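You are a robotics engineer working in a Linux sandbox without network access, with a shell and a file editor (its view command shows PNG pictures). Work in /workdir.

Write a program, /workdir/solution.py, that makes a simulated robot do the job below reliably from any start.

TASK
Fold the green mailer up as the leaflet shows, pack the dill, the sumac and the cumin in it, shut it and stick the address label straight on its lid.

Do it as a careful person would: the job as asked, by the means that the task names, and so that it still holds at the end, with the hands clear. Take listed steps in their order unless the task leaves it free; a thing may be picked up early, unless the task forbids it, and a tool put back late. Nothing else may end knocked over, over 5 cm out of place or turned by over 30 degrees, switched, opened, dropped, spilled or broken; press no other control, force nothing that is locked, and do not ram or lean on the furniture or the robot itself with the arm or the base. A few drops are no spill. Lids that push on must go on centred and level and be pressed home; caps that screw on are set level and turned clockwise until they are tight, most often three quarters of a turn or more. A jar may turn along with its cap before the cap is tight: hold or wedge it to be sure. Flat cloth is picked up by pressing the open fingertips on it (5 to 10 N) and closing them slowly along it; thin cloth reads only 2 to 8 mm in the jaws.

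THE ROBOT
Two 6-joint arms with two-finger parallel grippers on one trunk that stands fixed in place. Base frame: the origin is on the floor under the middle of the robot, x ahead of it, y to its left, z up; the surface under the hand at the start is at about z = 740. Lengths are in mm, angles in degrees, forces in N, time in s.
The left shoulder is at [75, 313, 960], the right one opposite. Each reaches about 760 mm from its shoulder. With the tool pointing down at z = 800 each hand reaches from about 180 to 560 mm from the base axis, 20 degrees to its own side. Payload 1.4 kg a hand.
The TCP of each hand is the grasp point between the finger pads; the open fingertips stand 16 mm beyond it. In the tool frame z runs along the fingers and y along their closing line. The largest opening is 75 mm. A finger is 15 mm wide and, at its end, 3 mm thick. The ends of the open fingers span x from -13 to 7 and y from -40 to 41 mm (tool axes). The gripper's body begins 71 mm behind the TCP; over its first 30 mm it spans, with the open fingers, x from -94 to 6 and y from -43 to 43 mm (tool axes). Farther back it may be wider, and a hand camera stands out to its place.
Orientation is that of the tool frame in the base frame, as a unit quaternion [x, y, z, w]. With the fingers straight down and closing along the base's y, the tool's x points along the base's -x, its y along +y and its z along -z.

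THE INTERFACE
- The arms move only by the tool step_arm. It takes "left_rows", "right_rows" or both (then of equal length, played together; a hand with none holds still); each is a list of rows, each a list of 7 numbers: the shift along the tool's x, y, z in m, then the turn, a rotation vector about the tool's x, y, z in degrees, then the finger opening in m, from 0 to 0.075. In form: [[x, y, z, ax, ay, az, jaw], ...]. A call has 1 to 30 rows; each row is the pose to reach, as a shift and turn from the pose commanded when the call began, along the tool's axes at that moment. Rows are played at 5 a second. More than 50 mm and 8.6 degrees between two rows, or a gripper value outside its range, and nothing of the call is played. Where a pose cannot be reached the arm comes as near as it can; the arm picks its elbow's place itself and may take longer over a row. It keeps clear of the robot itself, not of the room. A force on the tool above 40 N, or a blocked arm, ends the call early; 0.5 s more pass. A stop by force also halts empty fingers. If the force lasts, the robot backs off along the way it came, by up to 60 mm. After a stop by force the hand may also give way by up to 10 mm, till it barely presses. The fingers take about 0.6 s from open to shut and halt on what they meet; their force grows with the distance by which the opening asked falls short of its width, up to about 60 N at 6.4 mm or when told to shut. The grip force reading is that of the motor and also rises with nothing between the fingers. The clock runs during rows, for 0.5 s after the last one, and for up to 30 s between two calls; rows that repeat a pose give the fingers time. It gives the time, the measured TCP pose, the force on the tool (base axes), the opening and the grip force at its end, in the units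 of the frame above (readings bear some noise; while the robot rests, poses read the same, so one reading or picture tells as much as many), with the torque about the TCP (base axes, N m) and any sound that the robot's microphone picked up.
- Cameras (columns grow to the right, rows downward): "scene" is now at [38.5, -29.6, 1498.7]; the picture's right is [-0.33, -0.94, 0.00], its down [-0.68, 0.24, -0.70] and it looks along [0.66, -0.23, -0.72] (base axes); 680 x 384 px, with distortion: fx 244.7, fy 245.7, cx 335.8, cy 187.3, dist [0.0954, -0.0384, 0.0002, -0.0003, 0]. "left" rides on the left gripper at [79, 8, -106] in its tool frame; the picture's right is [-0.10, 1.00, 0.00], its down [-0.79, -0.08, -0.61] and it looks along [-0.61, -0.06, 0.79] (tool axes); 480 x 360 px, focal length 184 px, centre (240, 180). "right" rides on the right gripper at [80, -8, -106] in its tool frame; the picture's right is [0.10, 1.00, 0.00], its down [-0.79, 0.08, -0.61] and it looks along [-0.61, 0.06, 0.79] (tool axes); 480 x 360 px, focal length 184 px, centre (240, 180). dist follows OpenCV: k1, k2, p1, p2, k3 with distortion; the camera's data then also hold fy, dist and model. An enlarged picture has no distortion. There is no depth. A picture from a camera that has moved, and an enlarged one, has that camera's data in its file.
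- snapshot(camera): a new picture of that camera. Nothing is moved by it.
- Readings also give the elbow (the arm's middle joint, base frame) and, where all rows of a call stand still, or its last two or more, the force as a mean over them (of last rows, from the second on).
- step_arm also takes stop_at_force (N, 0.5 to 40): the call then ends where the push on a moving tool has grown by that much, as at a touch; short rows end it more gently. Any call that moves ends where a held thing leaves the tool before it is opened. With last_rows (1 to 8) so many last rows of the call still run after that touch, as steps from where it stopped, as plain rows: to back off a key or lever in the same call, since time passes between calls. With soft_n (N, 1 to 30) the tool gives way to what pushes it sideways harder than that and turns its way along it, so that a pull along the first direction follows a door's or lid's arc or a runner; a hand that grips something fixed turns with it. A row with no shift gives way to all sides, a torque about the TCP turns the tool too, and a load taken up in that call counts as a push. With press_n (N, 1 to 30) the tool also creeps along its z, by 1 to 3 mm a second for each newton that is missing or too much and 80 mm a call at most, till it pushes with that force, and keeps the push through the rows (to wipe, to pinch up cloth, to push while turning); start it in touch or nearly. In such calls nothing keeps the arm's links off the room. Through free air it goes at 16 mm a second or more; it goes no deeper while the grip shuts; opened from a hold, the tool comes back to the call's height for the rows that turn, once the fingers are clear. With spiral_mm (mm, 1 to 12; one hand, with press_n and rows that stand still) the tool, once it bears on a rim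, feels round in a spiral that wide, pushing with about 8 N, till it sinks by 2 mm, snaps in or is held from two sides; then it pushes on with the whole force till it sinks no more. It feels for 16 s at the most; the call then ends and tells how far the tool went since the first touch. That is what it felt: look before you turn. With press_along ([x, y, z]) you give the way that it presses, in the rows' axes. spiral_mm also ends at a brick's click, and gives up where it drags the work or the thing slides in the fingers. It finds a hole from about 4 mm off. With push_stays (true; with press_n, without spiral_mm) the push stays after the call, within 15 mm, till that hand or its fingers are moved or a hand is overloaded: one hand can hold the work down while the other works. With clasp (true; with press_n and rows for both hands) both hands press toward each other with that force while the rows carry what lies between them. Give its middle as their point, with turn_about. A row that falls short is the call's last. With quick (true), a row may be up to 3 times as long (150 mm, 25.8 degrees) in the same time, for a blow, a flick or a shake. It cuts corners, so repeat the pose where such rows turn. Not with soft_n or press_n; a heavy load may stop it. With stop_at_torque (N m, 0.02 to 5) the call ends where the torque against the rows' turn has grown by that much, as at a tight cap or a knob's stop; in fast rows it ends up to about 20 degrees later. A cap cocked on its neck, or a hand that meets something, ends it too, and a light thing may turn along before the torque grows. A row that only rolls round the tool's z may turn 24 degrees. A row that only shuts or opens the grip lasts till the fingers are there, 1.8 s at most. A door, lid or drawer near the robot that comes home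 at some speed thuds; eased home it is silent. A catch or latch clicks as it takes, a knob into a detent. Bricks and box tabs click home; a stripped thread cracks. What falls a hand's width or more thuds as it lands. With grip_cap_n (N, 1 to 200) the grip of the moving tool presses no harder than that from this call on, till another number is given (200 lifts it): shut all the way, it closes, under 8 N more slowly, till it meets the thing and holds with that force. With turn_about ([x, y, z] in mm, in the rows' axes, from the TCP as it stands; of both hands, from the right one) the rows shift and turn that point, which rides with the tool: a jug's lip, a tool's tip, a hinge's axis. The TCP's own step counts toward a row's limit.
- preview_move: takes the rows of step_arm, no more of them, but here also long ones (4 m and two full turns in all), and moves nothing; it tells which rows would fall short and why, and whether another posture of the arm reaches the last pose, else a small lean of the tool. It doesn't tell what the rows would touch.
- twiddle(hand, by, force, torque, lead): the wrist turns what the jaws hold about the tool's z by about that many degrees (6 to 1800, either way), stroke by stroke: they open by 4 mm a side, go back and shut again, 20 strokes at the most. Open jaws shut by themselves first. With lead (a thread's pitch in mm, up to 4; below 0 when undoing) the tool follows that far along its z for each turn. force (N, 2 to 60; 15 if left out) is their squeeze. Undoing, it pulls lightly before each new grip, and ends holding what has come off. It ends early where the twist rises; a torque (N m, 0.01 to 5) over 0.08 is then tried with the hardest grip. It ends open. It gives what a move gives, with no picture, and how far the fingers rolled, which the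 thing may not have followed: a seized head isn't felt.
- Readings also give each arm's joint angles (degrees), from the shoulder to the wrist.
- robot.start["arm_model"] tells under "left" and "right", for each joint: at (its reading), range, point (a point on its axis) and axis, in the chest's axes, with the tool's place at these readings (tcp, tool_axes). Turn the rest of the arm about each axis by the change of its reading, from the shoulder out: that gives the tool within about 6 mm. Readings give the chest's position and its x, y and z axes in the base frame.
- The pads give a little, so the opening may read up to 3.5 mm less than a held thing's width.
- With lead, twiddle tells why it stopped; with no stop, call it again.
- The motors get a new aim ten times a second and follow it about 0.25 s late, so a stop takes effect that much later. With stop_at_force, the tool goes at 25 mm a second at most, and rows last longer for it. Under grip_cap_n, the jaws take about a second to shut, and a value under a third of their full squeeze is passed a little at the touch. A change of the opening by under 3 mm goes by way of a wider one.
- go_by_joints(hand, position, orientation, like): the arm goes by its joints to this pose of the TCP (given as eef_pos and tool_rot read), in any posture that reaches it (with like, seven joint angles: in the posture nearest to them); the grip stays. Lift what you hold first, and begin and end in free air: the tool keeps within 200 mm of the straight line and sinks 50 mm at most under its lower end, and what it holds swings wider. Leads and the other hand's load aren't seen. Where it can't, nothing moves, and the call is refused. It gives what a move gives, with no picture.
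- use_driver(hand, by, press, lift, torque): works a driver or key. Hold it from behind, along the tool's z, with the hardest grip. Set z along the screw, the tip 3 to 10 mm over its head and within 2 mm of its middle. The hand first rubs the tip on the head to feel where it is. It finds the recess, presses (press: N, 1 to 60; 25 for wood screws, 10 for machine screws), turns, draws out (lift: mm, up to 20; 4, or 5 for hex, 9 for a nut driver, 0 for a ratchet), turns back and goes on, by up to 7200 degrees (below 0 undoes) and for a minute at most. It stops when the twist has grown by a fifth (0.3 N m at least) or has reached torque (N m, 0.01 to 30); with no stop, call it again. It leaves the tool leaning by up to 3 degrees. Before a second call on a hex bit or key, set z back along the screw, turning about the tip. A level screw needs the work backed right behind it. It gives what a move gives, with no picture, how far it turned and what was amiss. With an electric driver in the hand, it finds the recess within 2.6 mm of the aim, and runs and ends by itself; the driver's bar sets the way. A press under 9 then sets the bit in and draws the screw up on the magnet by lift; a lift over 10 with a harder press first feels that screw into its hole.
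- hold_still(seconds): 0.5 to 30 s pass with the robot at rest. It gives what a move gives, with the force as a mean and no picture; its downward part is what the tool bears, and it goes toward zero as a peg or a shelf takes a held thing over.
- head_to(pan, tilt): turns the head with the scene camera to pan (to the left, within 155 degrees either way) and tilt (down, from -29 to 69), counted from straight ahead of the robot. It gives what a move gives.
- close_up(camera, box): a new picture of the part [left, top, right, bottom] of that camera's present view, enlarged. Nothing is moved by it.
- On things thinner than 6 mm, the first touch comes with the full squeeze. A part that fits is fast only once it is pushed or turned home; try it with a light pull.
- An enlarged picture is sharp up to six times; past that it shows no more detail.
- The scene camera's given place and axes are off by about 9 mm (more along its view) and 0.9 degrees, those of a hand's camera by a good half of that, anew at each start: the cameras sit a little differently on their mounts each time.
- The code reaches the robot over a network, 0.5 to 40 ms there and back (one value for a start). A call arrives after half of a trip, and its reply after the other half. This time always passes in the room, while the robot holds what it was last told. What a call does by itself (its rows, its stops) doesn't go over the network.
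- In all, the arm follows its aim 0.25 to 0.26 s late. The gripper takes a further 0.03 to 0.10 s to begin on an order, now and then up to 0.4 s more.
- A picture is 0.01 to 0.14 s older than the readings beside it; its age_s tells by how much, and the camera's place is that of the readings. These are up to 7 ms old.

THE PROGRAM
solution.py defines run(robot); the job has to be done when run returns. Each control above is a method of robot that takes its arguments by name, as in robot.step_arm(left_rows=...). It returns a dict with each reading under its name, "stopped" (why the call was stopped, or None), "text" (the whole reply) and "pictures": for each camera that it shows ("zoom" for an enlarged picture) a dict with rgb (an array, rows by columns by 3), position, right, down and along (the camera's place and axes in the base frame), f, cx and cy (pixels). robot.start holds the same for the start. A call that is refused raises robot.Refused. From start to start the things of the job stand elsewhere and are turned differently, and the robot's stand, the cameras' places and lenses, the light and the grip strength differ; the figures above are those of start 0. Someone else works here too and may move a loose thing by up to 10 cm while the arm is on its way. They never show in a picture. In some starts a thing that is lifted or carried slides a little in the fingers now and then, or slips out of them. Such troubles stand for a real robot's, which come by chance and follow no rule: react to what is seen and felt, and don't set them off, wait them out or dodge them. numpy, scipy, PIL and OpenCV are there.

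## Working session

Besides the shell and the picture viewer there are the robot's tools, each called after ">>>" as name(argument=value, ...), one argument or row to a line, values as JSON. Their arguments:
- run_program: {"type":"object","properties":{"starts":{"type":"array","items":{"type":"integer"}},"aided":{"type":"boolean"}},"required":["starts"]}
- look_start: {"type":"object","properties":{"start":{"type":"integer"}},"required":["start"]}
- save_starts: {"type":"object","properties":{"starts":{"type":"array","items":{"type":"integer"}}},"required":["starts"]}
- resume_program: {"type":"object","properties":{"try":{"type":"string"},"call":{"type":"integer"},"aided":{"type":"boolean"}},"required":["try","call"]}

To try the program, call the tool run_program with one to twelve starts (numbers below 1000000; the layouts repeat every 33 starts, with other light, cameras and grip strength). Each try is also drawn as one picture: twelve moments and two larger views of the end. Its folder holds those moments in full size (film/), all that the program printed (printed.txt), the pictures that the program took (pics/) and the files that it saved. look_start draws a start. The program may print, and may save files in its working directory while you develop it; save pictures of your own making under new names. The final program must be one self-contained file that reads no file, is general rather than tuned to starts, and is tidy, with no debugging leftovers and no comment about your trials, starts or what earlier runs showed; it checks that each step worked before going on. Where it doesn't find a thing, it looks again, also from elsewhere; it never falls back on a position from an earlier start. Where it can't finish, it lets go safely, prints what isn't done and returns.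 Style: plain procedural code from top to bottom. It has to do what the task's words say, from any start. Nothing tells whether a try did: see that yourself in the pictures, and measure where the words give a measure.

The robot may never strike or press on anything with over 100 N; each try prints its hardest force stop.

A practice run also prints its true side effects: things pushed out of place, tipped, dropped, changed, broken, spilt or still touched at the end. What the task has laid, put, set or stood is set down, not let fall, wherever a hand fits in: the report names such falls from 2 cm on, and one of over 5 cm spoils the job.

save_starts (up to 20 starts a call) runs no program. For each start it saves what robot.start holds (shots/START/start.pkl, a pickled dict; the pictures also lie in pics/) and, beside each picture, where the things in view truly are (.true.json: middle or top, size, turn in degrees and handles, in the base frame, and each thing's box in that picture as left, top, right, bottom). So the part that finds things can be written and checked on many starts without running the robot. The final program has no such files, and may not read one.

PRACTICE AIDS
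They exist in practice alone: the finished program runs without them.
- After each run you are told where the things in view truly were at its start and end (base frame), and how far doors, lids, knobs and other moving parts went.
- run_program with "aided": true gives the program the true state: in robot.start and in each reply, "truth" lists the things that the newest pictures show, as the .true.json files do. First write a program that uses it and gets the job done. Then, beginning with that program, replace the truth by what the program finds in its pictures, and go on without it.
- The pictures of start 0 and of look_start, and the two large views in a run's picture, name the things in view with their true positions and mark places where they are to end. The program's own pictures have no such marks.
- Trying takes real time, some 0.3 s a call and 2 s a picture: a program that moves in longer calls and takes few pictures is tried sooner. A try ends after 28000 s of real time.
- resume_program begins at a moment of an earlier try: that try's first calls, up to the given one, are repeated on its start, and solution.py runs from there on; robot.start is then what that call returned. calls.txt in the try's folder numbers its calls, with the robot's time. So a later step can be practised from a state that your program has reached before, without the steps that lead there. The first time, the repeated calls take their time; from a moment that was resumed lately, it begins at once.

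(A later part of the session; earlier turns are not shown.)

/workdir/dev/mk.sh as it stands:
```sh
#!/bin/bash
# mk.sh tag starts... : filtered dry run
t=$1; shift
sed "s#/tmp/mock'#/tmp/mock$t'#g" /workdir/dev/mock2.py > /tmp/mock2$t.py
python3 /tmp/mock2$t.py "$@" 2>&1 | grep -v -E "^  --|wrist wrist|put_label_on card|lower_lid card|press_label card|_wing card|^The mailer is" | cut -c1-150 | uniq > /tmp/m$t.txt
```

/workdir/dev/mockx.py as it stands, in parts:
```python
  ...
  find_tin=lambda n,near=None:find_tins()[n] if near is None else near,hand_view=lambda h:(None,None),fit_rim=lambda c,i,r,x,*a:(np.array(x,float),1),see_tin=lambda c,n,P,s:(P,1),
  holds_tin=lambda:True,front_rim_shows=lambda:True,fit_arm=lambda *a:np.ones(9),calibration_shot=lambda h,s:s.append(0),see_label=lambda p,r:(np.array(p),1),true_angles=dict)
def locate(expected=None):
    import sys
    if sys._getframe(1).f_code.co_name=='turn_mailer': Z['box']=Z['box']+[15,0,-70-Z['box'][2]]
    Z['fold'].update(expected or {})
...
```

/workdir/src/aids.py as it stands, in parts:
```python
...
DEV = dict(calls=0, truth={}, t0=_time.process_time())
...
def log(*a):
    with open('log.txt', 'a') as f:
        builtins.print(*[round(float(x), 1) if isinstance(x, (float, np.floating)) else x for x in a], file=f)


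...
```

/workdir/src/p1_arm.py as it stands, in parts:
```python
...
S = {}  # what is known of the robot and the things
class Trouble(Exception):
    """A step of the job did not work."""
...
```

```bash
cd /workdir; sed -i 's/front_rim_shows=lambda:True/check_shut=lambda:True/; s/^def locate(expected=None):/def locate(expected=None,*more):/' dev/mockx.py
python3 dev/build.py all; dev/mk.sh a 20 4 & dev/mk.sh b 2; wait; cat /tmp/ma.txt /tmp/mb.txt | head -50
cat > src/x.py <<'EOF'
_wing_aim, _fold_wing, _pinch_side = wing_aim, fold_wing, pinch_side


def fault():
    return int(abs(S['robot'].start['left_eef_pos'][0]) * 10) % 5


def wing_aim(hand, angle, push=0, gap=0):
    return _wing_aim(hand, min(angle, DEV.get('cap', 999)), push, gap)


def fold_wing(hand):
    DEV['cap'] = 999
    if fault() == HANDS.index(hand) and 'done' not in DEV:
        DEV.update(cap=103, done=1); log('INJECT wing', hand)
    _fold_wing(hand)


def pinch_side(hand, jaw, clicks):
    if fault() == 2 + HANDS.index(hand) and 'done' not in DEV:
        DEV.update(done=1); log('INJECT side', hand)
        raise Trouble('made-up trouble')
    _pinch_side(hand, jaw, clicks)
EOF
grep -n "class Counted" -A12 src/aids.py | head -30
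```

```text
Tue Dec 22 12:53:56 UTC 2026
START 20
call 166 pack hands (8.1, 'Lbody', 'table') row 5
call 172 pack hands (8.7, 'Lbody', 'table') row 5
call 178 pack hands (8.9, 'Lbody', 'table') row 5
call 184 pack hands (9.0, 'Lbody', 'table') row 5
calls 289 clock 696
START 4
call 33 raise_lid OBST 6 body sumac row 18/19
calls 265 clock 644
START 2
call 62 crease_back OBST 8 body feeder row 7/8
call 66 crease_back OBST 9 body feeder row 0/13
calls 263 clock 643
22:class Counted:
23-    def __init__(self, robot):
24-        self.r = robot; self.start = robot.start; self.Refused = robot.Refused
25-        self.keep(robot.start)
26-
27-    def keep(self, reply):
28-        t = reply.get('truth')
29-        if t:
30-            t = t['things'] if isinstance(t, dict) else t
31-            DEV['fresh'] = {x['name'] for x in t}
32-            DEV['truth'].update({x['name']: x for x in t})
33-
34-    def __getattr__(self, name):
```

```bash
cd /workdir; python3 dev/build.py all
```

```text
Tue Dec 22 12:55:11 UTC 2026
```

>>> run_program(
  starts=[165,166,170,171,172,173,175,176,178,179,180,185],
)

```text
start 165: the program ran to its end; ended at 860 s after 570 calls; force stops 0; side effects: none; picture: runs/069_start165/film.png
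truly, at the start (base frame, mm): green mailer middle [472.0, -2.0, 741.0], turned -79.0 degrees; dill middle [614.0, 224.0, 759.0], turned 27.0 degrees; green mailer inside top [476.0, -1.0, 743.0], turned -79.0 degrees; sumac middle [575.0, 300.0, 759.0], turned 27.0 degrees; cumin middle [537.0, 375.0, 759.0], turned 27.0 degrees; address label middle [453.0, -445.0, 815.0], turned -58.0 degrees; green mailer front wall middle [401.0, -15.0, 741.0], turned to 0.0 degrees (shut 90.0, open 0.0); green mailer right front ear middle [422.0, -123.0, 741.0], turned to -0.0 degrees (shut 90.0, open 0.0); green mailer left front ear middle [381.0, 93.0, 741.0], turned to -0.0 degrees (shut 90.0, open 0.0); green mailer right outer wall middle [494.0, -120.0, 741.0], turned to -0.0 degrees (shut 90.0, open 0.0); green mailer right wall top middle [500.0, -149.0, 741.0], turned to -0.0 degrees (shut 90.0, open 0.0); green mailer right inner wall middle [505.0, -178.0, 741.0], turned to 0.0 degrees (shut 90.0, open 0.0); green mailer left outer wall middle [450.0, 116.0, 741.0], turned to -0.0 degrees (shut 90.0, open 0.0); green mailer left wall top middle [444.0, 145.0, 741.0], turned to -0.0 degrees (shut 90.0, open 0.0); green mailer back wall middle [544.0, 12.0, 741.0], turned to -0.0 degrees (shut 90.0, open 0.0); green mailer right back ear middle [563.0, -96.0, 741.0], turned to 0.0 degrees (shut 90.0, open 0.0)
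truly, at the end (base frame, mm): green mailer middle [468.0, 23.0, 741.0], turned -75.0 degrees; cumin middle [461.0, 73.0, 754.0], turned -28.0 degrees; address label middle [473.0, 0.0, 794.0], turned -75.0 degrees; label feeder middle [494.0, -419.0, 777.0], turned -58.0 degrees; white parcel board middle [575.0, 300.0, 744.0], turned 27.0 degrees; green mailer left wall top middle [444.0, 110.0, 795.0], turned to 82.7 degrees (shut 90.0, open 0.0); green mailer left front ear middle [418.0, 103.0, 767.0], turned to 89.4 degrees (shut 90.0, open 0.0); green mailer left outer wall middle [443.0, 114.0, 768.0], turned to 89.5 degrees (shut 90.0, open 0.0)
truly, parts that move: green mailer front wall turns from 90 (shut) to 0 (open) degrees: 0 at the start, -1.7 to 135.3 on the way, 88.7 at the end; green mailer right front ear turns from 90 (shut) to 0 (open) degrees: -0 at the start, -1.9 to 169.3 on the way, 89.4 at the end; green mailer left front ear turns from 90 (shut) to 0 (open) degrees: -0 at the start, -1.9 to 167.8 on the way, 89.4 at the end; green mailer right outer wall turns from 90 (shut) to 0 (open) degrees: -0 at the start, -0.1 to 90.2 on the way, 89.5 at the end; green mailer right wall top turns from 90 (shut) to 0 (open) degrees: -0 at the start, -0.7 to 98.8 on the way, 81.7 at the end; green mailer right inner wall turns from 90 (shut) to 0 (open) degrees: 0 at the start, 0 to 106.9 on the way, 97.5 at the end; green mailer left outer wall turns from 90 (shut) to 0 (open) degrees: -0 at the start, -0.1 to 90.5 on the way, 89.5 at the end; green mailer left wall top turns from 90 (shut) to 0 (open) degrees: -0 at the start, -0 to 98.8 on the way, 82.7 at the end
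Trouble in left_wing: the left wing crease stands at only 62 degrees.
The mailer is folded, packed, shut and labelled.

start 166: the program ran to its end; ended at 870 s after 550 calls; force stops 0; side effects: none; picture: runs/069_start166/film.png
truly, at the start (base frame, mm): green mailer middle [415.0, 1.0, 741.0], turned -64.0 degrees; dill middle [475.0, 314.0, 759.0], turned 12.0 degrees; green mailer inside top [419.0, 2.0, 743.0], turned -64.0 degrees; sumac middle [457.0, 398.0, 759.0], turned 12.0 degrees; cumin middle [440.0, 481.0, 759.0], turned 12.0 degrees; address label middle [471.0, -302.0, 815.0], turned -126.0 degrees; label feeder middle [510.0, -330.0, 777.0], turned -126.0 degrees; white parcel board middle [457.0, 398.0, 744.0], turned 12.0 degrees; green mailer right front ear middle [398.0, -129.0, 741.0], turned to -0.0 degrees (shut 90.0, open 0.0); green mailer right inner wall middle [493.0, -161.0, 741.0], turned to 0.0 degrees (shut 90.0, open 0.0); green mailer right wall top middle [480.0, -135.0, 741.0], turned to -0.0 degrees (shut 90.0, open 0.0); green mailer right outer wall middle [467.0, -108.0, 741.0], turned to -0.0 degrees (shut 90.0, open 0.0)
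truly, at the end (base frame, mm): green mailer middle [440.0, 27.0, 741.0], turned -65.0 degrees; dill middle [462.0, -14.0, 754.0], turned -27.0 degrees; green mailer inside top [444.0, 29.0, 743.0], turned -65.0 degrees; sumac middle [441.0, 26.0, 754.0], turned -39.0 degrees; cumin middle [426.0, 72.0, 754.0], turned -51.0 degrees; address label middle [471.0, -302.0, 815.0], turned -126.0 degrees; white parcel board middle [457.0, 398.0, 744.0], turned 12.0 degrees; label feeder middle [510.0, -330.0, 777.0], turned -126.0 degrees; green mailer left wall top middle [384.0, 151.0, 778.0], turned to 22.1 degrees (shut 90.0, open 0.0); green mailer left inner wall middle [390.0, 137.0, 800.0], turned to 71.1 degrees (shut 90.0, open 0.0); green mailer left lid wing middle [455.0, 145.0, 838.0], turned to -0.1 degrees (shut 90.0, open 0.0); green mailer left outer wall middle [393.0, 131.0, 758.0], turned to 39.2 degrees (shut 90.0, open 0.0); green mailer left front ear middle [374.0, 94.0, 770.0], turned to 94.0 degrees (shut 90.0, open 0.0); green mailer left back ear middle [431.0, 122.0, 770.0], turned to 90.4 degrees (shut 90.0, open 0.0)
truly, parts that move: green mailer right front ear turns from 90 (shut) to 0 (open) degrees: -0 at the start, -3.2 to 167.9 on the way, 89.7 at the end; green mailer right inner wall turns from 90 (shut) to 0 (open) degrees: 0 at the start, 0 to 120.4 on the way, 69.7 at the end; green mailer right wall top turns from 90 (shut) to 0 (open) degrees: -0 at the start, -5.8 to 60 on the way, 9.9 at the end; green mailer right outer wall turns from 90 (shut) to 0 (open) degrees: -0 at the start, -0.1 to 90.5 on the way, 50.2 at the end; green mailer left inner wall turns from 90 (shut) to 0 (open) degrees: -0 at the start, -0 to 127.6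 on the way, 71.1 at the end; green mailer left wall top turns from 90 (shut) to 0 (open) degrees: -0 at the start, -7.3 to 98.9 on the way, 22.1 at the end; green mailer left outer wall turns from 90 (shut) to 0 (open) degrees: -0 at the start, -0.1 to 90.3 on the way, 39.2 at the end; green mailer back wall turns from 90 (shut) to 0 (open) degrees: -0 at the start, -0 to 91.1 on the way, 79.9 at the end
Trouble in rolling the left side: made-up trouble.
Trouble in rolling the left side: the inner wall stands edgeways in the jaws.
Trouble in rolling the left side: the inner wall stands edgeways in the jaws.
Trouble in left_side: the left inner crease stands at only 55 degrees.
Trouble in rolling the left side: the inner wall stands edgeways in the jaws.
Trouble in rolling the left side: the inner wall stands edgeways in the jaws.
Trouble in rolling the left side: the inner wall stands edgeways in the jaws.
The left side stays rolled in, but no click was heard.
Trouble in rolling the right side: the inner wall stands edgeways in the jaws.
Trouble in rolling the right side: the inner wall stands edgeways in the jaws.
The right side stays rolled in, but no click was heard.
Trouble in right_side: the mailer was not found.
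Trouble in fold_tuck: a pose is out of the right arm's reach.
Trouble in fold_tuck: a pose is out of the right arm's reach.
Trouble in fold_tuck: a pose is out of the right arm's reach.
Trouble in fold_tuck: a pose is out of the right arm's reach.
Not done: bending the tuck flap, bending the right wing, bending the left wing, lowering the lid, shutting the lid, putting the label on, pressing the label down.

start 170: the program ran to its end; ended at 802 s after 541 calls; force stops 0; side effects: parcel on the floor; sp cumin on the floor; picture: runs/069_start170/film.png
truly, at the start (base frame, mm): green mailer middle [457.0, -37.0, 741.0], turned -120.0 degrees; dill middle [524.0, 291.0, 759.0], turned -60.0 degrees; green mailer inside top [460.0, -39.0, 743.0], turned -120.0 degrees; sumac middle [598.0, 333.0, 759.0], turned -60.0 degrees; cumin middle [672.0, 375.0, 759.0], turned -60.0 degrees; address label middle [561.0, -326.0, 815.0], turned -113.0 degrees; green mailer right front ear middle [339.0, -95.0, 741.0], turned to -0.0 degrees (shut 90.0, open 0.0); green mailer right outer wall middle [396.0, -140.0, 741.0], turned to -0.0 degrees (shut 90.0, open 0.0); green mailer right wall top middle [381.0, -166.0, 741.0], turned to -0.0 degrees (shut 90.0, open 0.0); green mailer right inner wall middle [366.0, -191.0, 741.0], turned to 0.0 degrees (shut 90.0, open 0.0); green mailer front wall middle [394.0, 0.0, 741.0], turned to 0.0 degrees (shut 90.0, open 0.0); green mailer right back ear middle [463.0, -167.0, 741.0], turned to 0.0 degrees (shut 90.0, open 0.0); green mailer back wall middle [520.0, -73.0, 741.0], turned to -0.0 degrees (shut 90.0, open 0.0); green mailer left front ear middle [450.0, 94.0, 741.0], turned to -0.0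 degrees (shut 90.0, open 0.0); green mailer right lid wing middle [530.0, -197.0, 741.0], turned to 0.0 degrees (shut 90.0, open 0.0); green mailer left outer wall middle [517.0, 67.0, 741.0], turned to -0.0 degrees (shut 90.0, open 0.0)
truly, at the end (base frame, mm): green mailer middle [407.0, 56.0, 48.0], turned -86.0 degrees; dill middle [355.0, 19.0, 14.0], turned -67.0 degrees; green mailer inside top [406.0, 56.0, 52.0], turned -86.0 degrees; sumac middle [214.0, 23.0, 57.0], turned -38.0 degrees; cumin middle [233.0, 139.0, 11.0], turned -142.0 degrees; address label middle [561.0, -326.0, 815.0], turned -113.0 degrees
truly, parts that move: green mailer right front ear turns from 90 (shut) to 0 (open) degrees: -0 at the start, -2.7 to 167.8 on the way, 89.4 at the end; green mailer right outer wall turns from 90 (shut) to 0 (open) degrees: -0 at the start, -0.1 to 90.3 on the way, 89.5 at the end; green mailer right wall top turns from 90 (shut) to 0 (open) degrees: -0 at the start, -0.8 to 99.1 on the way, 81.3 at the end; green mailer right inner wall turns from 90 (shut) to 0 (open) degrees: 0 at the start, 0 to 100.8 on the way, 97.9 at the end; green mailer front wall turns from 90 (shut) to 0 (open) degrees: 0 at the start, 0 to 135.8 on the way, 90.2 at the end; green mailer right back ear turns from 90 (shut) to 0 (open) degrees: 0 at the start, -4.2 to 156 on the way, 89.4 at the end; green mailer back wall turns from 90 (shut) to 0 (open) degrees: -0 at the start, -0.2 to 93.3 on the way, 91.4 at the end; green mailer left front ear turns from 90 (shut) to 0 (open) degrees: -0 at the start, -2.7 to 168.2 on the way, 89.4 at the end
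Trouble in pack: the cumin is not in its place in the mailer.
Trouble in left_wing: the left wing crease stands at only 63 degrees.
Trouble in lower_lid: the mailer was not found.
Trouble in lower_lid: the mailer was not found.
Trouble in lower_lid: the mailer was not found.
Not done: lowering the lid, shutting the lid, putting the label on, pressing the label down.

start 171: the program ran to its end; ended at 785 s after 516 calls; force stops 0; side effects: none; picture: runs/069_start171/film.png
truly, at the start (base frame, mm): green mailer middle [372.0, 68.0, 741.0], turned -97.0 degrees; dill middle [363.0, 353.0, 759.0], turned -73.0 degrees; green mailer inside top [376.0, 67.0, 743.0], turned -97.0 degrees; sumac middle [444.0, 378.0, 759.0], turned -73.0 degrees; cumin middle [525.0, 403.0, 759.0], turned -73.0 degrees; address label middle [371.0, -300.0, 815.0], turned -117.0 degrees; green mailer right front ear middle [288.0, -33.0, 741.0], turned to -0.0 degrees (shut 90.0, open 0.0); green mailer right outer wall middle [358.0, -52.0, 741.0], turned to -0.0 degrees (shut 90.0, open 0.0); green mailer right wall top middle [355.0, -81.0, 741.0], turned to -0.0 degrees (shut 90.0, open 0.0); green mailer front wall middle [300.0, 76.0, 741.0], turned to 0.0 degrees (shut 90.0, open 0.0); green mailer right inner wall middle [351.0, -110.0, 741.0], turned to 0.0 degrees (shut 90.0, open 0.0); green mailer left front ear middle [314.0, 185.0, 741.0], turned to -0.0 degrees (shut 90.0, open 0.0); green mailer right back ear middle [430.0, -50.0, 741.0], turned to 0.0 degrees (shut 90.0, open 0.0); green mailer left inner wall middle [393.0, 245.0, 741.0], turned to -0.0 degrees (shut 90.0, open 0.0); green mailer left wall top middle [390.0, 216.0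, 741.0], turned to -0.0 degrees (shut 90.0, open 0.0); green mailer left outer wall middle [386.0, 187.0, 741.0], turned to -0.0 degrees (shut 90.0, open 0.0)
truly, at the end (base frame, mm): green mailer middle [395.0, 77.0, 741.0], turned -90.0 degrees; dill middle [398.0, 30.0, 754.0], turned -143.0 degrees; green mailer inside top [399.0, 77.0, 743.0], turned -90.0 degrees; sumac middle [397.0, 77.0, 754.0], turned -145.0 degrees; cumin middle [396.0, 126.0, 754.0], turned -146.0 degrees; address label middle [371.0, -300.0, 815.0], turned -117.0 degrees; label feeder middle [414.0, -322.0, 777.0], turned -117.0 degrees; white parcel board middle [444.0, 378.0, 744.0], turned -73.0 degrees; green mailer left lid wing middle [446.0, 177.0, 839.0], turned to 0.4 degrees (shut 90.0, open 0.0); green mailer left wall top middle [395.0, 167.0, 795.0], turned to 81.9 degrees (shut 90.0, open 0.0); green mailer left outer wall middle [395.0, 170.0, 768.0], turned to 89.5 degrees (shut 90.0, open 0.0); green mailer left inner wall middle [395.0, 163.0, 770.0], turned to 97.2 degrees (shut 90.0, open 0.0); green mailer tuck flap middle [425.0, 77.0, 896.0], turned to 58.4 degrees (shut 90.0, open 0.0)
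truly, parts that move: green mailer right front ear turns from 90 (shut) to 0 (open) degrees: -0 at the start, -2.4 to 167.4 on the way, 94.6 at the end; green mailer right outer wall turns from 90 (shut) to 0 (open) degrees: -0 at the start, -0.1 to 90.4 on the way, 40.7 at the end; green mailer right wall top turns from 90 (shut) to 0 (open) degrees: -0 at the start, -0.8 to 98.2 on the way, 29.9 at the end; green mailer front wall turns from 90 (shut) to 0 (open) degrees: 0 at the start, -1.8 to 135.6 on the way, 90 at the end; green mailer right inner wall turns from 90 (shut) to 0 (open) degrees: 0 at the start, 0 to 118.6 on the way, 65.9 at the end; green mailer left front ear turns from 90 (shut) to 0 (open) degrees: -0 at the start, -2.4 to 163.2 on the way, 89.4 at the end; green mailer right back ear turns from 90 (shut) to 0 (open) degrees: 0 at the start, -3.6 to 149.5 on the way, 85.2 at the end; green mailer left inner wall turns from 90 (shut) to 0 (open) degrees: -0 at the start, -0 to 109 on the way, 97.2 at the end
Trouble in rolling the right side: made-up trouble.
The right side stays rolled in, but no click was heard.
Trouble in right_wing: the right wing crease stands at only 4 degrees.
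Trouble in right_wing: the mailer was not found.
Trouble in right_wing: the mailer was not found.
Not done: bending the right wing, bending the left wing, lowering the lid, shutting the lid, putting the label on, pressing the label down.

start 172: the program ran to its end; ended at 871 s after 569 calls; force stops 0; side effects: none; picture: runs/069_start172/film.png
truly, at the start (base frame, mm): green mailer middle [402.0, -9.0, 741.0], turned -94.0 degrees; dill middle [488.0, 413.0, 759.0], turned 138.0 degrees; green mailer inside top [406.0, -10.0, 743.0], turned -94.0 degrees; sumac middle [431.0, 349.0, 759.0], turned 138.0 degrees; cumin middle [375.0, 286.0, 759.0], turned 138.0 degrees; address label middle [459.0, -262.0, 815.0], turned -124.0 degrees; label feeder middle [499.0, -289.0, 777.0], turned -124.0 degrees; green mailer right inner wall middle [388.0, -188.0, 741.0], turned to 0.0 degrees (shut 90.0, open 0.0); green mailer right wall top middle [390.0, -159.0, 741.0], turned to -0.0 degrees (shut 90.0, open 0.0); white parcel board middle [431.0, 349.0, 744.0], turned 138.0 degrees; green mailer right front ear middle [322.0, -113.0, 741.0], turned to -0.0 degrees (shut 90.0, open 0.0); green mailer right outer wall middle [392.0, -129.0, 741.0], turned to -0.0 degrees (shut 90.0, open 0.0); green mailer right back ear middle [464.0, -125.0, 741.0], turned to 0.0 degrees (shut 90.0, open 0.0); green mailer right lid wing middle [538.0, -121.0, 741.0], turned to 0.0 degrees (shut 90.0, open 0.0)
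truly, at the end (base frame, mm): green mailer middle [387.0, 5.0, 741.0], turned -86.0 degrees; dill middle [398.0, -47.0, 754.0], turned 67.0 degrees; cumin middle [396.0, 52.0, 754.0], turned 85.0 degrees; address label middle [389.0, -16.0, 794.0], turned -86.0 degrees; white parcel board middle [431.0, 349.0, 744.0], turned 138.0 degrees; label feeder middle [499.0, -289.0, 777.0], turned -124.0 degrees; green mailer left wall top middle [380.0, 95.0, 795.0], turned to 81.6 degrees (shut 90.0, open 0.0); green mailer left front ear middle [353.0, 93.0, 767.0], turned to 89.4 degrees (shut 90.0, open 0.0); green mailer left outer wall middle [380.0, 98.0, 768.0], turned to 89.5 degrees (shut 90.0, open 0.0)
truly, parts that move: green mailer right inner wall turns from 90 (shut) to 0 (open) degrees: 0 at the start, 0 to 107.2 on the way, 97.8 at the end; green mailer right wall top turns from 90 (shut) to 0 (open) degrees: -0 at the start, -0.7 to 98.4 on the way, 81.3 at the end; green mailer right front ear turns from 90 (shut) to 0 (open) degrees: -0 at the start, -2.9 to 168.1 on the way, 89.4 at the end; green mailer right outer wall turns from 90 (shut) to 0 (open) degrees: -0 at the start, -0.1 to 90.4 on the way, 89.5 at the end; green mailer right back ear turns from 90 (shut) to 0 (open) degrees: 0 at the start, -4.1 to 146.7 on the way, 89.4 at the end; green mailer right lid wing turns from 90 (shut) to 0 (open) degrees: 0 at the start, 0 to 150.3 on the way, 88.8 at the end; green mailer left inner wall turns from 90 (shut) to 0 (open) degrees: -0 at the start, -0 to 109.3 on the way, 97.5 at the end; green mailer left wall top turns from 90 (shut) to 0 (open) degrees: -0 at the start, -0 to 98.1 on the way, 81.6 at the end
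Trouble in right_wing: the right wing crease stands at only 59 degrees.
The mailer is folded, packed, shut and labelled.

start 173: the program ran to its end; ended at 953 s after 605 calls; force stops 0; side effects: none; picture: runs/069_start173/film.png
truly, at the start (base frame, mm): green mailer middle [390.0, 27.0, 741.0], turned -102.0 degrees; dill middle [483.0, 315.0, 759.0], turned 19.0 degrees; green mailer inside top [394.0, 26.0, 743.0], turned -102.0 degrees; sumac middle [456.0, 395.0, 759.0], turned 19.0 degrees; cumin middle [428.0, 476.0, 759.0], turned 19.0 degrees; address label middle [384.0, -281.0, 815.0], turned -103.0 degrees; label feeder middle [431.0, -292.0, 777.0], turned -103.0 degrees; white parcel board middle [456.0, 395.0, 744.0], turned 19.0 degrees; green mailer left inner wall middle [428.0, 202.0, 741.0], turned to -0.0 degrees (shut 90.0, open 0.0); green mailer left front ear middle [344.0, 149.0, 741.0], turned to -0.0 degrees (shut 90.0, open 0.0); green mailer right inner wall middle [352.0, -148.0, 741.0], turned to 0.0 degrees (shut 90.0, open 0.0); green mailer left wall top middle [422.0, 173.0, 741.0], turned to -0.0 degrees (shut 90.0, open 0.0); green mailer left outer wall middle [416.0, 144.0, 741.0], turned to -0.0 degrees (shut 90.0, open 0.0); green mailer right wall top middle [358.0, -120.0, 741.0], turned to -0.0 degrees (shut 90.0, open 0.0); green mailer right outer wall middle [365.0, -90.0, 741.0], turned to -0.0 degrees (shut 90.0, open 0.0); green mailer left back ear middle [483.0, 119.0, 741.0], turned to 0.0 degrees (shut 90.0, open 0.0)
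truly, at the end (base frame, mm): green mailer middle [415.0, 19.0, 741.0], turned -87.0 degrees; cumin middle [419.0, 76.0, 754.0], turned -62.0 degrees; address label middle [422.0, 1.0, 794.0], turned -87.0 degrees; white parcel board middle [456.0, 395.0, 744.0], turned 19.0 degrees; label feeder middle [431.0, -292.0, 777.0], turned -103.0 degrees; green mailer left wall top middle [411.0, 109.0, 794.0], turned to 91.6 degrees (shut 90.0, open 0.0); green mailer left front ear middle [384.0, 108.0, 767.0], turned to 89.4 degrees (shut 90.0, open 0.0); green mailer left outer wall middle [411.0, 113.0, 768.0], turned to 89.5 degrees (shut 90.0, open 0.0)
truly, parts that move: green mailer left inner wall turns from 90 (shut) to 0 (open) degrees: -0 at the start, -0.1 to 108.8 on the way, 87.7 at the end; green mailer left front ear turns from 90 (shut) to 0 (open) degrees: -0 at the start, -3 to 166.1 on the way, 89.4 at the end; green mailer right inner wall turns from 90 (shut) to 0 (open) degrees: 0 at the start, 0 to 108.6 on the way, 85.3 at the end; green mailer left wall top turns from 90 (shut) to 0 (open) degrees: -0 at the start, -0 to 98 on the way, 91.6 at the end; green mailer left outer wall turns from 90 (shut) to 0 (open) degrees: -0 at the start, -0.1 to 90.5 on the way, 89.5 at the end; green mailer right wall top turns from 90 (shut) to 0 (open) degrees: -0 at the start, -0.8 to 96.4 on the way, 93.9 at the end; green mailer right outer wall turns from 90 (shut) to 0 (open) degrees: -0 at the start, -0.2 to 90.2 on the way, 89.5 at the end; green mailer left back ear turns from 90 (shut) to 0 (open) degrees: 0 at the start, -1.1 to 153.4 on the way, 89.4 at the end
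Trouble in right_side: the left hand missed the card.
Trouble in right_wing: the right wing crease stands at only 59 degrees.
The mailer is folded, packed, shut and labelled.

start 175: the program ran to its end; ended at 866 s after 574 calls; force stops 0; side effects: none; picture: runs/069_start175/film.png
truly, at the start (base frame, mm): green mailer middle [415.0, 108.0, 741.0], turned -115.0 degrees; dill middle [508.0, 541.0, 759.0], turned -169.0 degrees; green mailer inside top [419.0, 106.0, 743.0], turned -115.0 degrees; sumac middle [525.0, 457.0, 759.0], turned -169.0 degrees; cumin middle [542.0, 374.0, 759.0], turned -169.0 degrees; address label middle [494.0, -193.0, 815.0], turned -95.0 degrees; green mailer right front ear middle [304.0, 38.0, 741.0], turned to -0.0 degrees (shut 90.0, open 0.0); green mailer right inner wall middle [339.0, -54.0, 741.0], turned to 0.0 degrees (shut 90.0, open 0.0); green mailer right wall top middle [352.0, -28.0, 741.0], turned to -0.0 degrees (shut 90.0, open 0.0); green mailer right outer wall middle [364.0, -1.0, 741.0], turned to -0.0 degrees (shut 90.0, open 0.0); green mailer right back ear middle [433.0, -22.0, 741.0], turned to 0.0 degrees (shut 90.0, open 0.0); green mailer front wall middle [349.0, 138.0, 741.0], turned to 0.0 degrees (shut 90.0, open 0.0); green mailer back wall middle [481.0, 77.0, 741.0], turned to -0.0 degrees (shut 90.0, open 0.0); green mailer right lid wing middle [503.0, -45.0, 741.0], turned to 0.0 degrees (shut 90.0, open 0.0); green mailer lid middle [546.0, 47.0, 741.0], turned to -0.0 degrees (shut 90.0, open 0.0); green mailer left front ear middle [397.0, 237.0, 741.0], turned to -0.0 degrees (shut 90.0, open 0.0)
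truly, at the end (base frame, mm): green mailer middle [397.0, 19.0, 741.0], turned -89.0 degrees; cumin middle [401.0, 71.0, 754.0], turned 124.0 degrees; address label middle [402.0, -2.0, 794.0], turned -88.0 degrees; white parcel board middle [525.0, 457.0, 744.0], turned -169.0 degrees; green mailer left wall top middle [395.0, 109.0, 795.0], turned to 81.8 degrees (shut 90.0, open 0.0); green mailer left front ear middle [368.0, 108.0, 767.0], turned to 89.4 degrees (shut 90.0, open 0.0); green mailer left outer wall middle [395.0, 112.0, 768.0], turned to 89.5 degrees (shut 90.0, open 0.0); green mailer left inner wall middle [395.0, 105.0, 770.0], turned to 97.4 degrees (shut 90.0, open 0.0); green mailer left lid wing middle [396.0, 101.0, 773.0], turned to 88.8 degrees (shut 90.0, open 0.0)
truly, parts that move: green mailer right front ear turns from 90 (shut) to 0 (open) degrees: -0 at the start, -7.4 to 160.5 on the way, 89.4 at the end; green mailer right inner wall turns from 90 (shut) to 0 (open) degrees: 0 at the start, 0 to 100.8 on the way, 98 at the end; green mailer right wall top turns from 90 (shut) to 0 (open) degrees: -0 at the start, -0.8 to 96.4 on the way, 81.1 at the end; green mailer right outer wall turns from 90 (shut) to 0 (open) degrees: -0 at the start, -0.1 to 90.3 on the way, 89.5 at the end; green mailer right back ear turns from 90 (shut) to 0 (open) degrees: 0 at the start, -4.3 to 154.7 on the way, 89.4 at the end; green mailer front wall turns from 90 (shut) to 0 (open) degrees: 0 at the start, -1.5 to 138.2 on the way, 88.9 at the end; green mailer back wall turns from 90 (shut) to 0 (open) degrees: -0 at the start, -0 to 91.5 on the way, 91.4 at the end; green mailer right lid wing turns from 90 (shut) to 0 (open) degrees: 0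 at the start, 0 to 151.3 on the way, 88.8 at the end
Trouble in put_label_on: the label stayed on its feeder.
The mailer is folded, packed, shut and labelled.

start 176: the program ran to its end; ended at 1010 s after 728 calls; force stops 0; side effects: none; picture: runs/069_start176/film.png
truly, at the start (base frame, mm): green mailer middle [463.0, -112.0, 741.0], turned -114.0 degrees; dill middle [664.0, 326.0, 759.0], turned 73.0 degrees; green mailer inside top [466.0, -113.0, 743.0], turned -114.0 degrees; sumac middle [583.0, 351.0, 759.0], turned 73.0 degrees; cumin middle [501.0, 375.0, 759.0], turned 73.0 degrees; address label middle [450.0, -391.0, 815.0], turned -74.0 degrees; label feeder middle [496.0, -378.0, 777.0], turned -74.0 degrees; green mailer left front ear middle [442.0, 18.0, 741.0], turned to -0.0 degrees (shut 90.0, open 0.0); green mailer right inner wall middle [389.0, -275.0, 741.0], turned to 0.0 degrees (shut 90.0, open 0.0); green mailer right wall top middle [401.0, -248.0, 741.0], turned to -0.0 degrees (shut 90.0, open 0.0); green mailer front wall middle [396.0, -82.0, 741.0], turned to 0.0 degrees (shut 90.0, open 0.0); green mailer left wall top middle [524.0, 25.0, 741.0], turned to -0.0 degrees (shut 90.0, open 0.0); green mailer left inner wall middle [536.0, 52.0, 741.0], turned to -0.0 degrees (shut 90.0, open 0.0); green mailer right outer wall middle [414.0, -221.0, 741.0], turned to -0.0 degrees (shut 90.0, open 0.0); green mailer left outer wall middle [512.0, -2.0, 741.0], turned to -0.0 degrees (shut 90.0, open 0.0); green mailer right front ear middle [352.0, -183.0, 741.0], turned to -0.0 degrees (shut 90.0, open 0.0)
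truly, at the end (base frame, mm): green mailer middle [391.0, 23.0, 741.0], turned -81.0 degrees; dill middle [409.0, -26.0, 754.0], turned 1.0 degrees; cumin middle [391.0, 82.0, 754.0], turned 12.0 degrees; address label middle [450.0, -391.0, 815.0], turned -74.0 degrees; label feeder middle [496.0, -378.0, 777.0], turned -74.0 degrees; green mailer left wall top middle [377.0, 113.0, 795.0], turned to 81.5 degrees (shut 90.0, open 0.0); green mailer left lid wing middle [376.0, 105.0, 805.0], turned to 88.4 degrees (shut 90.0, open 0.0); green mailer left outer wall middle [376.0, 116.0, 768.0], turned to 89.5 degrees (shut 90.0, open 0.0); green mailer left inner wall middle [378.0, 109.0, 770.0], turned to 97.6 degrees (shut 90.0, open 0.0); green mailer right inner wall middle [414.0, -125.0, 774.0], turned to 66.8 degrees (shut 90.0, open 0.0); white parcel board middle [583.0, 351.0, 744.0], turned 73.0 degrees
truly, parts that move: green mailer left front ear turns from 90 (shut) to 0 (open) degrees: -0 at the start, -2.4 to 168.4 on the way, 89.4 at the end; green mailer right inner wall turns from 90 (shut) to 0 (open) degrees: 0 at the start, 0 to 123.5 on the way, 66.8 at the end; green mailer right wall top turns from 90 (shut) to 0 (open) degrees: -0 at the start, -3.4 to 96.7 on the way, 24.1 at the end; green mailer front wall turns from 90 (shut) to 0 (open) degrees: 0 at the start, 0 to 135.6 on the way, 91.4 at the end; green mailer left wall top turns from 90 (shut) to 0 (open) degrees: -0 at the start, -0 to 96.1 on the way, 81.5 at the end; green mailer left inner wall turns from 90 (shut) to 0 (open) degrees: -0 at the start, -0 to 101.4 on the way, 97.6 at the end; green mailer right outer wall turns from 90 (shut) to 0 (open) degrees: -0 at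 the start, -0.1 to 90.4 on the way, 3.8 at the end; green mailer left outer wall turns from 90 (shut) to 0 (open) degrees: -0 at the start, -0.1 to 90.5 on the way, 89.5 at the end
Trouble in rolling the right side: made-up trouble.
Trouble in rolling the right side: the inner wall stands edgeways in the jaws.
Trouble in rolling the right side: the inner wall stands edgeways in the jaws.
The right side stays rolled in, but no click was heard.
Trouble in pack: the dill is not in its place in the mailer.
Trouble in right_wing: the right wing crease stands at only 7 degrees.
Trouble in shut: the lid crease stands at only 62 degrees.
Trouble in shut: the right wing is outside.
Trouble in shut: the lid crease stands at only 64 degrees.
Trouble in shut: the lid crease stands at only 64 degrees.
Not done: shutting the lid, putting the label on, pressing the label down.

start 178: the program ran to its end; ended at 896 s after 599 calls; force stops 0; side effects: none; picture: runs/069_start178/film.png
truly, at the start (base frame, mm): green mailer middle [477.0, -70.0, 741.0], turned -75.0 degrees; dill middle [552.0, 459.0, 759.0], turned -123.0 degrees; green mailer inside top [481.0, -69.0, 743.0], turned -75.0 degrees; sumac middle [623.0, 413.0, 759.0], turned -123.0 degrees; cumin middle [694.0, 366.0, 759.0], turned -123.0 degrees; address label middle [605.0, -382.0, 815.0], turned -55.0 degrees; green mailer left front ear middle [379.0, 17.0, 741.0], turned to -0.0 degrees (shut 90.0, open 0.0); green mailer front wall middle [407.0, -89.0, 741.0], turned to 0.0 degrees (shut 90.0, open 0.0); green mailer left outer wall middle [446.0, 46.0, 741.0], turned to -0.0 degrees (shut 90.0, open 0.0); green mailer left wall top middle [438.0, 75.0, 741.0], turned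 to -0.0 degrees (shut 90.0, open 0.0); green mailer left inner wall middle [430.0, 103.0, 741.0], turned to -0.0 degrees (shut 90.0, open 0.0); green mailer right front ear middle [437.0, -195.0, 741.0], turned to -0.0 degrees (shut 90.0, open 0.0); green mailer left back ear middle [517.0, 55.0, 741.0], turned to 0.0 degrees (shut 90.0, open 0.0); green mailer right outer wall middle [508.0, -186.0, 741.0], turned to -0.0 degrees (shut 90.0, open 0.0); green mailer back wall middle [548.0, -51.0, 741.0], turned to -0.0 degrees (shut 90.0, open 0.0); green mailer right wall top middle [516.0, -215.0, 741.0], turned to -0.0 degrees (shut 90.0, open 0.0)
truly, at the end (base frame, mm): green mailer middle [460.0, 4.0, 741.0], turned -74.0 degrees; dill middle [478.0, -39.0, 754.0], turned 170.0 degrees; green mailer inside top [464.0, 5.0, 743.0], turned -74.0 degrees; sumac middle [467.0, 10.0, 754.0], turned 176.0 degrees; cumin middle [452.0, 50.0, 754.0], turned 171.0 degrees; address label middle [472.0, -21.0, 794.0], turned -75.0 degrees; green mailer left wall top middle [436.0, 91.0, 795.0], turned to 81.7 degrees (shut 90.0, open 0.0)
truly, parts that move: green mailer left front ear turns from 90 (shut) to 0 (open) degrees: -0 at the start, -0.9 to 165.5 on the way, 89.4 at the end; green mailer front wall turns from 90 (shut) to 0 (open) degrees: 0 at the start, 0 to 134.6 on the way, 88.8 at the end; green mailer left outer wall turns from 90 (shut) to 0 (open) degrees: -0 at the start, -0.1 to 90.5 on the way, 89.5 at the end; green mailer left wall top turns from 90 (shut) to 0 (open) degrees: -0 at the start, -0 to 98.5 on the way, 81.7 at the end; green mailer left inner wall turns from 90 (shut) to 0 (open) degrees: -0 at the start, -0 to 109.2 on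 the way, 97.5 at the end; green mailer right front ear turns from 90 (shut) to 0 (open) degrees: -0 at the start, -0.9 to 165.3 on the way, 89.4 at the end; green mailer left back ear turns from 90 (shut) to 0 (open) degrees: 0 at the start, -1.1 to 149.2 on the way, 89.4 at the end; green mailer right outer wall turns from 90 (shut) to 0 (open) degrees: -0 at the start, -0.1 to 90.3 on the way, 89.5 at the end
Trouble in pack: the cumin is not in its place in the mailer.
Trouble in left_wing: the left wing crease stands at only 62 degrees.
The mailer is folded, packed, shut and labelled.

start 179: the program ran to its end; ended at 889 s after 587 calls; force stops 0; side effects: none; picture: runs/069_start179/film.png
truly, at the start (base frame, mm): green mailer middle [464.0, -53.0, 741.0], turned -83.0 degrees; dill middle [593.0, 280.0, 759.0], turned 66.0 degrees; green mailer inside top [468.0, -53.0, 743.0], turned -83.0 degrees; sumac middle [516.0, 315.0, 759.0], turned 66.0 degrees; cumin middle [438.0, 349.0, 759.0], turned 66.0 degrees; address label middle [540.0, -423.0, 815.0], turned -111.0 degrees; label feeder middle [585.0, -441.0, 777.0], turned -111.0 degrees; green mailer right inner wall middle [487.0, -230.0, 741.0], turned to 0.0 degrees (shut 90.0, open 0.0); green mailer right front ear middle [408.0, -171.0, 741.0], turned to -0.0 degrees (shut 90.0, open 0.0); green mailer right wall top middle [484.0, -202.0, 741.0], turned to -0.0 degrees (shut 90.0, open 0.0); white parcel board middle [516.0, 315.0, 744.0], turned 66.0 degrees; green mailer right outer wall middle [480.0, -172.0, 741.0], turned to -0.0 degrees (shut 90.0, open 0.0)
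truly, at the end (base frame, mm): green mailer middle [428.0, 12.0, 741.0], turned -89.0 degrees; cumin middle [437.0, 53.0, 754.0], turned -5.0 degrees; address label middle [431.0, -10.0, 794.0], turned -89.0 degrees; white parcel board middle [519.0, 318.0, 744.0], turned 65.0 degrees; label feeder middle [585.0, -441.0, 777.0], turned -111.0 degrees; green mailer left wall top middle [427.0, 102.0, 795.0], turned to 87.8 degrees (shut 90.0, open 0.0); green mailer left front ear middle [400.0, 101.0, 767.0], turned to 89.4 degrees (shut 90.0, open 0.0); green mailer left outer wall middle [427.0, 105.0, 768.0], turned to 89.5 degrees (shut 90.0, open 0.0); green mailer left inner wall middle [427.0, 98.0, 769.0], turned to 91.4 degrees (shut 90.0, open 0.0)
truly, parts that move: green mailer right inner wall turns from 90 (shut) to 0 (open) degrees: 0 at the start, 0 to 107.6 on the way, 89.6 at the end; green mailer right front ear turns from 90 (shut) to 0 (open) degrees: -0 at the start, -1.5 to 163.8 on the way, 89.4 at the end; green mailer right wall top turns from 90 (shut) to 0 (open) degrees: -0 at the start, -0.7 to 91.1 on the way, 89.6 at the end; green mailer right outer wall turns from 90 (shut) to 0 (open) degrees: -0 at the start, -0.1 to 90.4 on the way, 89.5 at the end; green mailer left outer wall turns from 90 (shut) to 0 (open) degrees: -0 at the start, -0.1 to 90.5 on the way, 89.5 at the end; green mailer left wall top turns from 90 (shut) to 0 (open) degrees: -0 at the start, -0 to 91.6 on the way, 87.8 at the end; green mailer left back ear turns from 90 (shut) to 0 (open) degrees: 0 at the start, -1.1 to 149.6 on the way, 89.4 at the end; green mailer left front ear turns from 90 (shut) to 0 (open) degrees: -0 at the start, -1.5 to 163.4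 on the way, 89.4 at the end
Trouble in left_ears: the left back ear crease stands at only 29 degrees.
The mailer is folded, packed, shut and labelled.

start 180: the program ran to its end; ended at 621 s after 348 calls; force stops 1, the hardest at 47 N; side effects: parcel left inner is still touched; picture: runs/069_start180/film.png
truly, at the start (base frame, mm): green mailer middle [482.0, 13.0, 741.0], turned -87.0 degrees; dill middle [698.0, 319.0, 759.0], turned 91.0 degrees; green mailer inside top [486.0, 13.0, 743.0], turned -87.0 degrees; sumac middle [613.0, 318.0, 759.0], turned 91.0 degrees; cumin middle [528.0, 317.0, 759.0], turned 91.0 degrees; address label middle [556.0, -420.0, 815.0], turned -63.0 degrees; green mailer right front ear middle [417.0, -101.0, 741.0], turned to -0.0 degrees (shut 90.0, open 0.0); green mailer front wall middle [410.0, 9.0, 741.0], turned to 0.0 degrees (shut 90.0, open 0.0); green mailer right outer wall middle [489.0, -107.0, 741.0], turned to -0.0 degrees (shut 90.0, open 0.0); green mailer right wall top middle [490.0, -137.0, 741.0], turned to -0.0 degrees (shut 90.0, open 0.0); green mailer right inner wall middle [492.0, -166.0, 741.0], turned to 0.0 degrees (shut 90.0, open 0.0); green mailer left front ear middle [405.0, 119.0, 741.0], turned to -0.0 degrees (shut 90.0, open 0.0); green mailer right back ear middle [559.0, -93.0, 741.0], turned to 0.0 degrees (shut 90.0, open 0.0); green mailer back wall middle [555.0, 17.0, 741.0], turned to -0.0 degrees (shut 90.0, open 0.0); green mailer left outer wall middle [476.0, 133.0, 741.0], turned to -0.0 degrees (shut 90.0, open 0.0); green mailer left wall top middle [475.0, 162.0, 741.0], turned to -0.0 degrees (shut 90.0, open 0.0)
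truly, at the end (base frame, mm): green mailer middle [243.0, 119.0, 111.0], turned 17.0 degrees; dill middle [698.0, 319.0, 759.0], turned 91.0 degrees; green mailer inside top [245.0, 116.0, 112.0], turned 17.0 degrees; sumac middle [613.0, 318.0, 759.0], turned 91.0 degrees; cumin middle [528.0, 317.0, 759.0], turned 91.0 degrees; address label middle [556.0, -420.0, 815.0], turned -63.0 degrees; label feeder middle [598.0, -398.0, 777.0], turned -63.0 degrees
truly, parts that move: green mailer right front ear turns from 90 (shut) to 0 (open) degrees: -0 at the start, -1.6 to 167.8 on the way, 89.2 at the end; green mailer front wall turns from 90 (shut) to 0 (open) degrees: 0 at the start, 0 to 135.1 on the way, 85.2 at the end; green mailer right outer wall turns from 90 (shut) to 0 (open) degrees: -0 at the start, -0.1 to 2 on the way, 0.7 at the end; green mailer right wall top turns from 90 (shut) to 0 (open) degrees: -0 at the start, -0.7 to 0.9 on the way, 0.9 at the end; green mailer right inner wall turns from 90 (shut) to 0 (open) degrees: 0 at the start, 0 to 0.8 on the way, 0.7 at the end; green mailer left front ear turns from 90 (shut) to 0 (open) degrees: -0 at the start, -1.6 to 167.8 on the way, 52.4 at the end; green mailer right back ear turns from 90 (shut) to 0 (open) degrees: 0 at the start, -3.8 to 156.3 on the way, 88.9 at the end; green mailer back wall turns from 90 (shut) to 0 (open) degrees: -0 at the start, -0.1 to 94.9 on the way, 74.8 at the end
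Trouble in rolling the left side: made-up trouble.
Trouble in rolling the left side: the inner wall stands edgeways in the jaws.
The left side stays rolled in, but no click was heard.
Trouble in right_side: stopped in row 7 (left hand): the force on the tool passed its limit at 47 N (the readings are from after the stop); the commanded pose is now the measured one.
Trouble in right_side: the right outer crease stands at only 0 degrees.
Trouble in right_side: the mailer was not found.
Trouble in right_side: the mailer was not found.
Not done: rolling the right side in, packing the tins, bending the tuck flap, bending the right wing, bending the left wing, lowering the lid, shutting the lid, putting the label on, pressing the label down.

start 185: the program ran to its end; ended at 1031 s after 644 calls; force stops 1, the hardest at 49 N; side effects: none; picture: runs/069_start185/film.png
truly, at the start (base frame, mm): green mailer middle [469.0, 16.0, 741.0], turned -126.0 degrees; dill middle [785.0, 365.0, 759.0], turned 109.0 degrees; green mailer inside top [472.0, 14.0, 743.0], turned -126.0 degrees; sumac middle [705.0, 337.0, 759.0], turned 109.0 degrees; cumin middle [625.0, 309.0, 759.0], turned 109.0 degrees; address label middle [450.0, -345.0, 815.0], turned -93.0 degrees; green mailer right front ear middle [347.0, -31.0, 741.0], turned to -0.0 degrees (shut 90.0, open 0.0); green mailer right wall top middle [381.0, -105.0, 741.0], turned to -0.0 degrees (shut 90.0, open 0.0); green mailer right inner wall middle [364.0, -129.0, 741.0], turned to 0.0 degrees (shut 90.0, open 0.0); green mailer right outer wall middle [399.0, -81.0, 741.0], turned to -0.0 degrees (shut 90.0, open 0.0); green mailer right back ear middle [463.0, -115.0, 741.0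], turned to 0.0 degrees (shut 90.0, open 0.0); green mailer front wall middle [410.0, 59.0, 741.0], turned to 0.0 degrees (shut 90.0, open 0.0); green mailer back wall middle [528.0, -27.0, 741.0], turned to -0.0 degrees (shut 90.0, open 0.0); green mailer right lid wing middle [527.0, -151.0, 741.0], turned to 0.0 degrees (shut 90.0, open 0.0); green mailer lid middle [586.0, -69.0, 741.0], turned to -0.0 degrees (shut 90.0, open 0.0); green mailer left front ear middle [476.0, 147.0, 741.0], turned to -0.0 degrees (shut 90.0, open 0.0)
truly, at the end (base frame, mm): green mailer middle [396.0, 15.0, 741.0], turned -92.0 degrees; dill middle [417.0, 60.0, 754.0], turned 27.0 degrees; green mailer inside top [400.0, 15.0, 743.0], turned -92.0 degrees; sumac middle [414.0, -30.0, 754.0], turned 29.0 degrees; cumin middle [414.0, 16.0, 754.0], turned 46.0 degrees; address label middle [450.0, -345.0, 815.0], turned -93.0 degrees; label feeder middle [498.0, -348.0, 777.0], turned -93.0 degrees; green mailer left inner wall middle [402.0, 163.0, 773.0], turned to 69.2 degrees (shut 90.0, open 0.0); green mailer left wall top middle [402.0, 164.0, 746.0], turned to 27.7 degrees (shut 90.0, open 0.0); green mailer right wall top middle [391.0, -114.0, 786.0], turned to 10.2 degrees (shut 90.0, open 0.0); green mailer right inner wall middle [392.0, -98.0, 808.0], turned to 70.7 degrees (shut 90.0, open 0.0); green mailer left front ear middle [367.0, 105.0, 771.0], turned to 94.0 degrees (shut 90.0, open 0.0); green mailer left outer wall middle [401.0, 135.0, 743.0], turned to 2.9 degrees (shut 90.0, open 0.0)
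truly, parts that move: green mailer right front ear turns from 90 (shut) to 0 (open) degrees: -0 at the start, -2.2 to 167.8 on the way, 96.1 at the end; green mailer right wall top turns from 90 (shut) to 0 (open) degrees: -0 at the start, -8.4 to 70.1 on the way, 10.2 at the end; green mailer right inner wall turns from 90 (shut) to 0 (open) degrees: 0 at the start, 0 to 122.6 on the way, 70.7 at the end; green mailer right outer wall turns from 90 (shut) to 0 (open) degrees: -0 at the start, -0.1 to 91.5 on the way, 50.7 at the end; green mailer right back ear turns from 90 (shut) to 0 (open) degrees: 0 at the start, -4.3 to 156 on the way, 88.2 at the end; green mailer front wall turns from 90 (shut) to 0 (open) degrees: 0 at the start, 0 to 135.5 on the way, 76 at the end; green mailer back wall turns from 90 (shut) to 0 (open) degrees: -0 at the start, -0.1 to 96.1 on the way, 68.2 at the end; green mailer right lid wing turns from 90 (shut) to 0 (open) degrees: 0 at the start, 0 to 0 on the way, 0 at the end
Trouble in rolling the left side: made-up trouble.
Trouble in rolling the left side: the inner wall stands edgeways in the jaws.
Trouble in rolling the left side: the inner wall stands edgeways in the jaws.
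The left side stays rolled in, but no click was heard.
Trouble in right_side: stopped in row 6 (left hand): the force on the tool passed its limit at 49 N (the readings are from after the stop); the commanded pose is now the measured one.
Trouble in right_side: the right outer crease stands at only 0 degrees.
Trouble in right_side: the mailer was not found.
Trouble in rolling the right side: the inner wall stands edgeways in the jaws.
Trouble in rolling the right side: the inner wall stands edgeways in the jaws.
The right side stays rolled in, but no click was heard.
Trouble in pack: the dill is out of reach.
Trouble in pack: the dill is not in its place in the mailer.
Trouble in fold_tuck: a pose is out of the left arm's reach.
Trouble in fold_tuck: a pose is out of the left arm's reach.
Trouble in fold_tuck: a pose is out of the left arm's reach.
Trouble in fold_tuck: a pose is out of the left arm's reach.
Not done: bending the tuck flap, bending the right wing, bending the left wing, lowering the lid, shutting the lid, putting the label on, pressing the label down.
```

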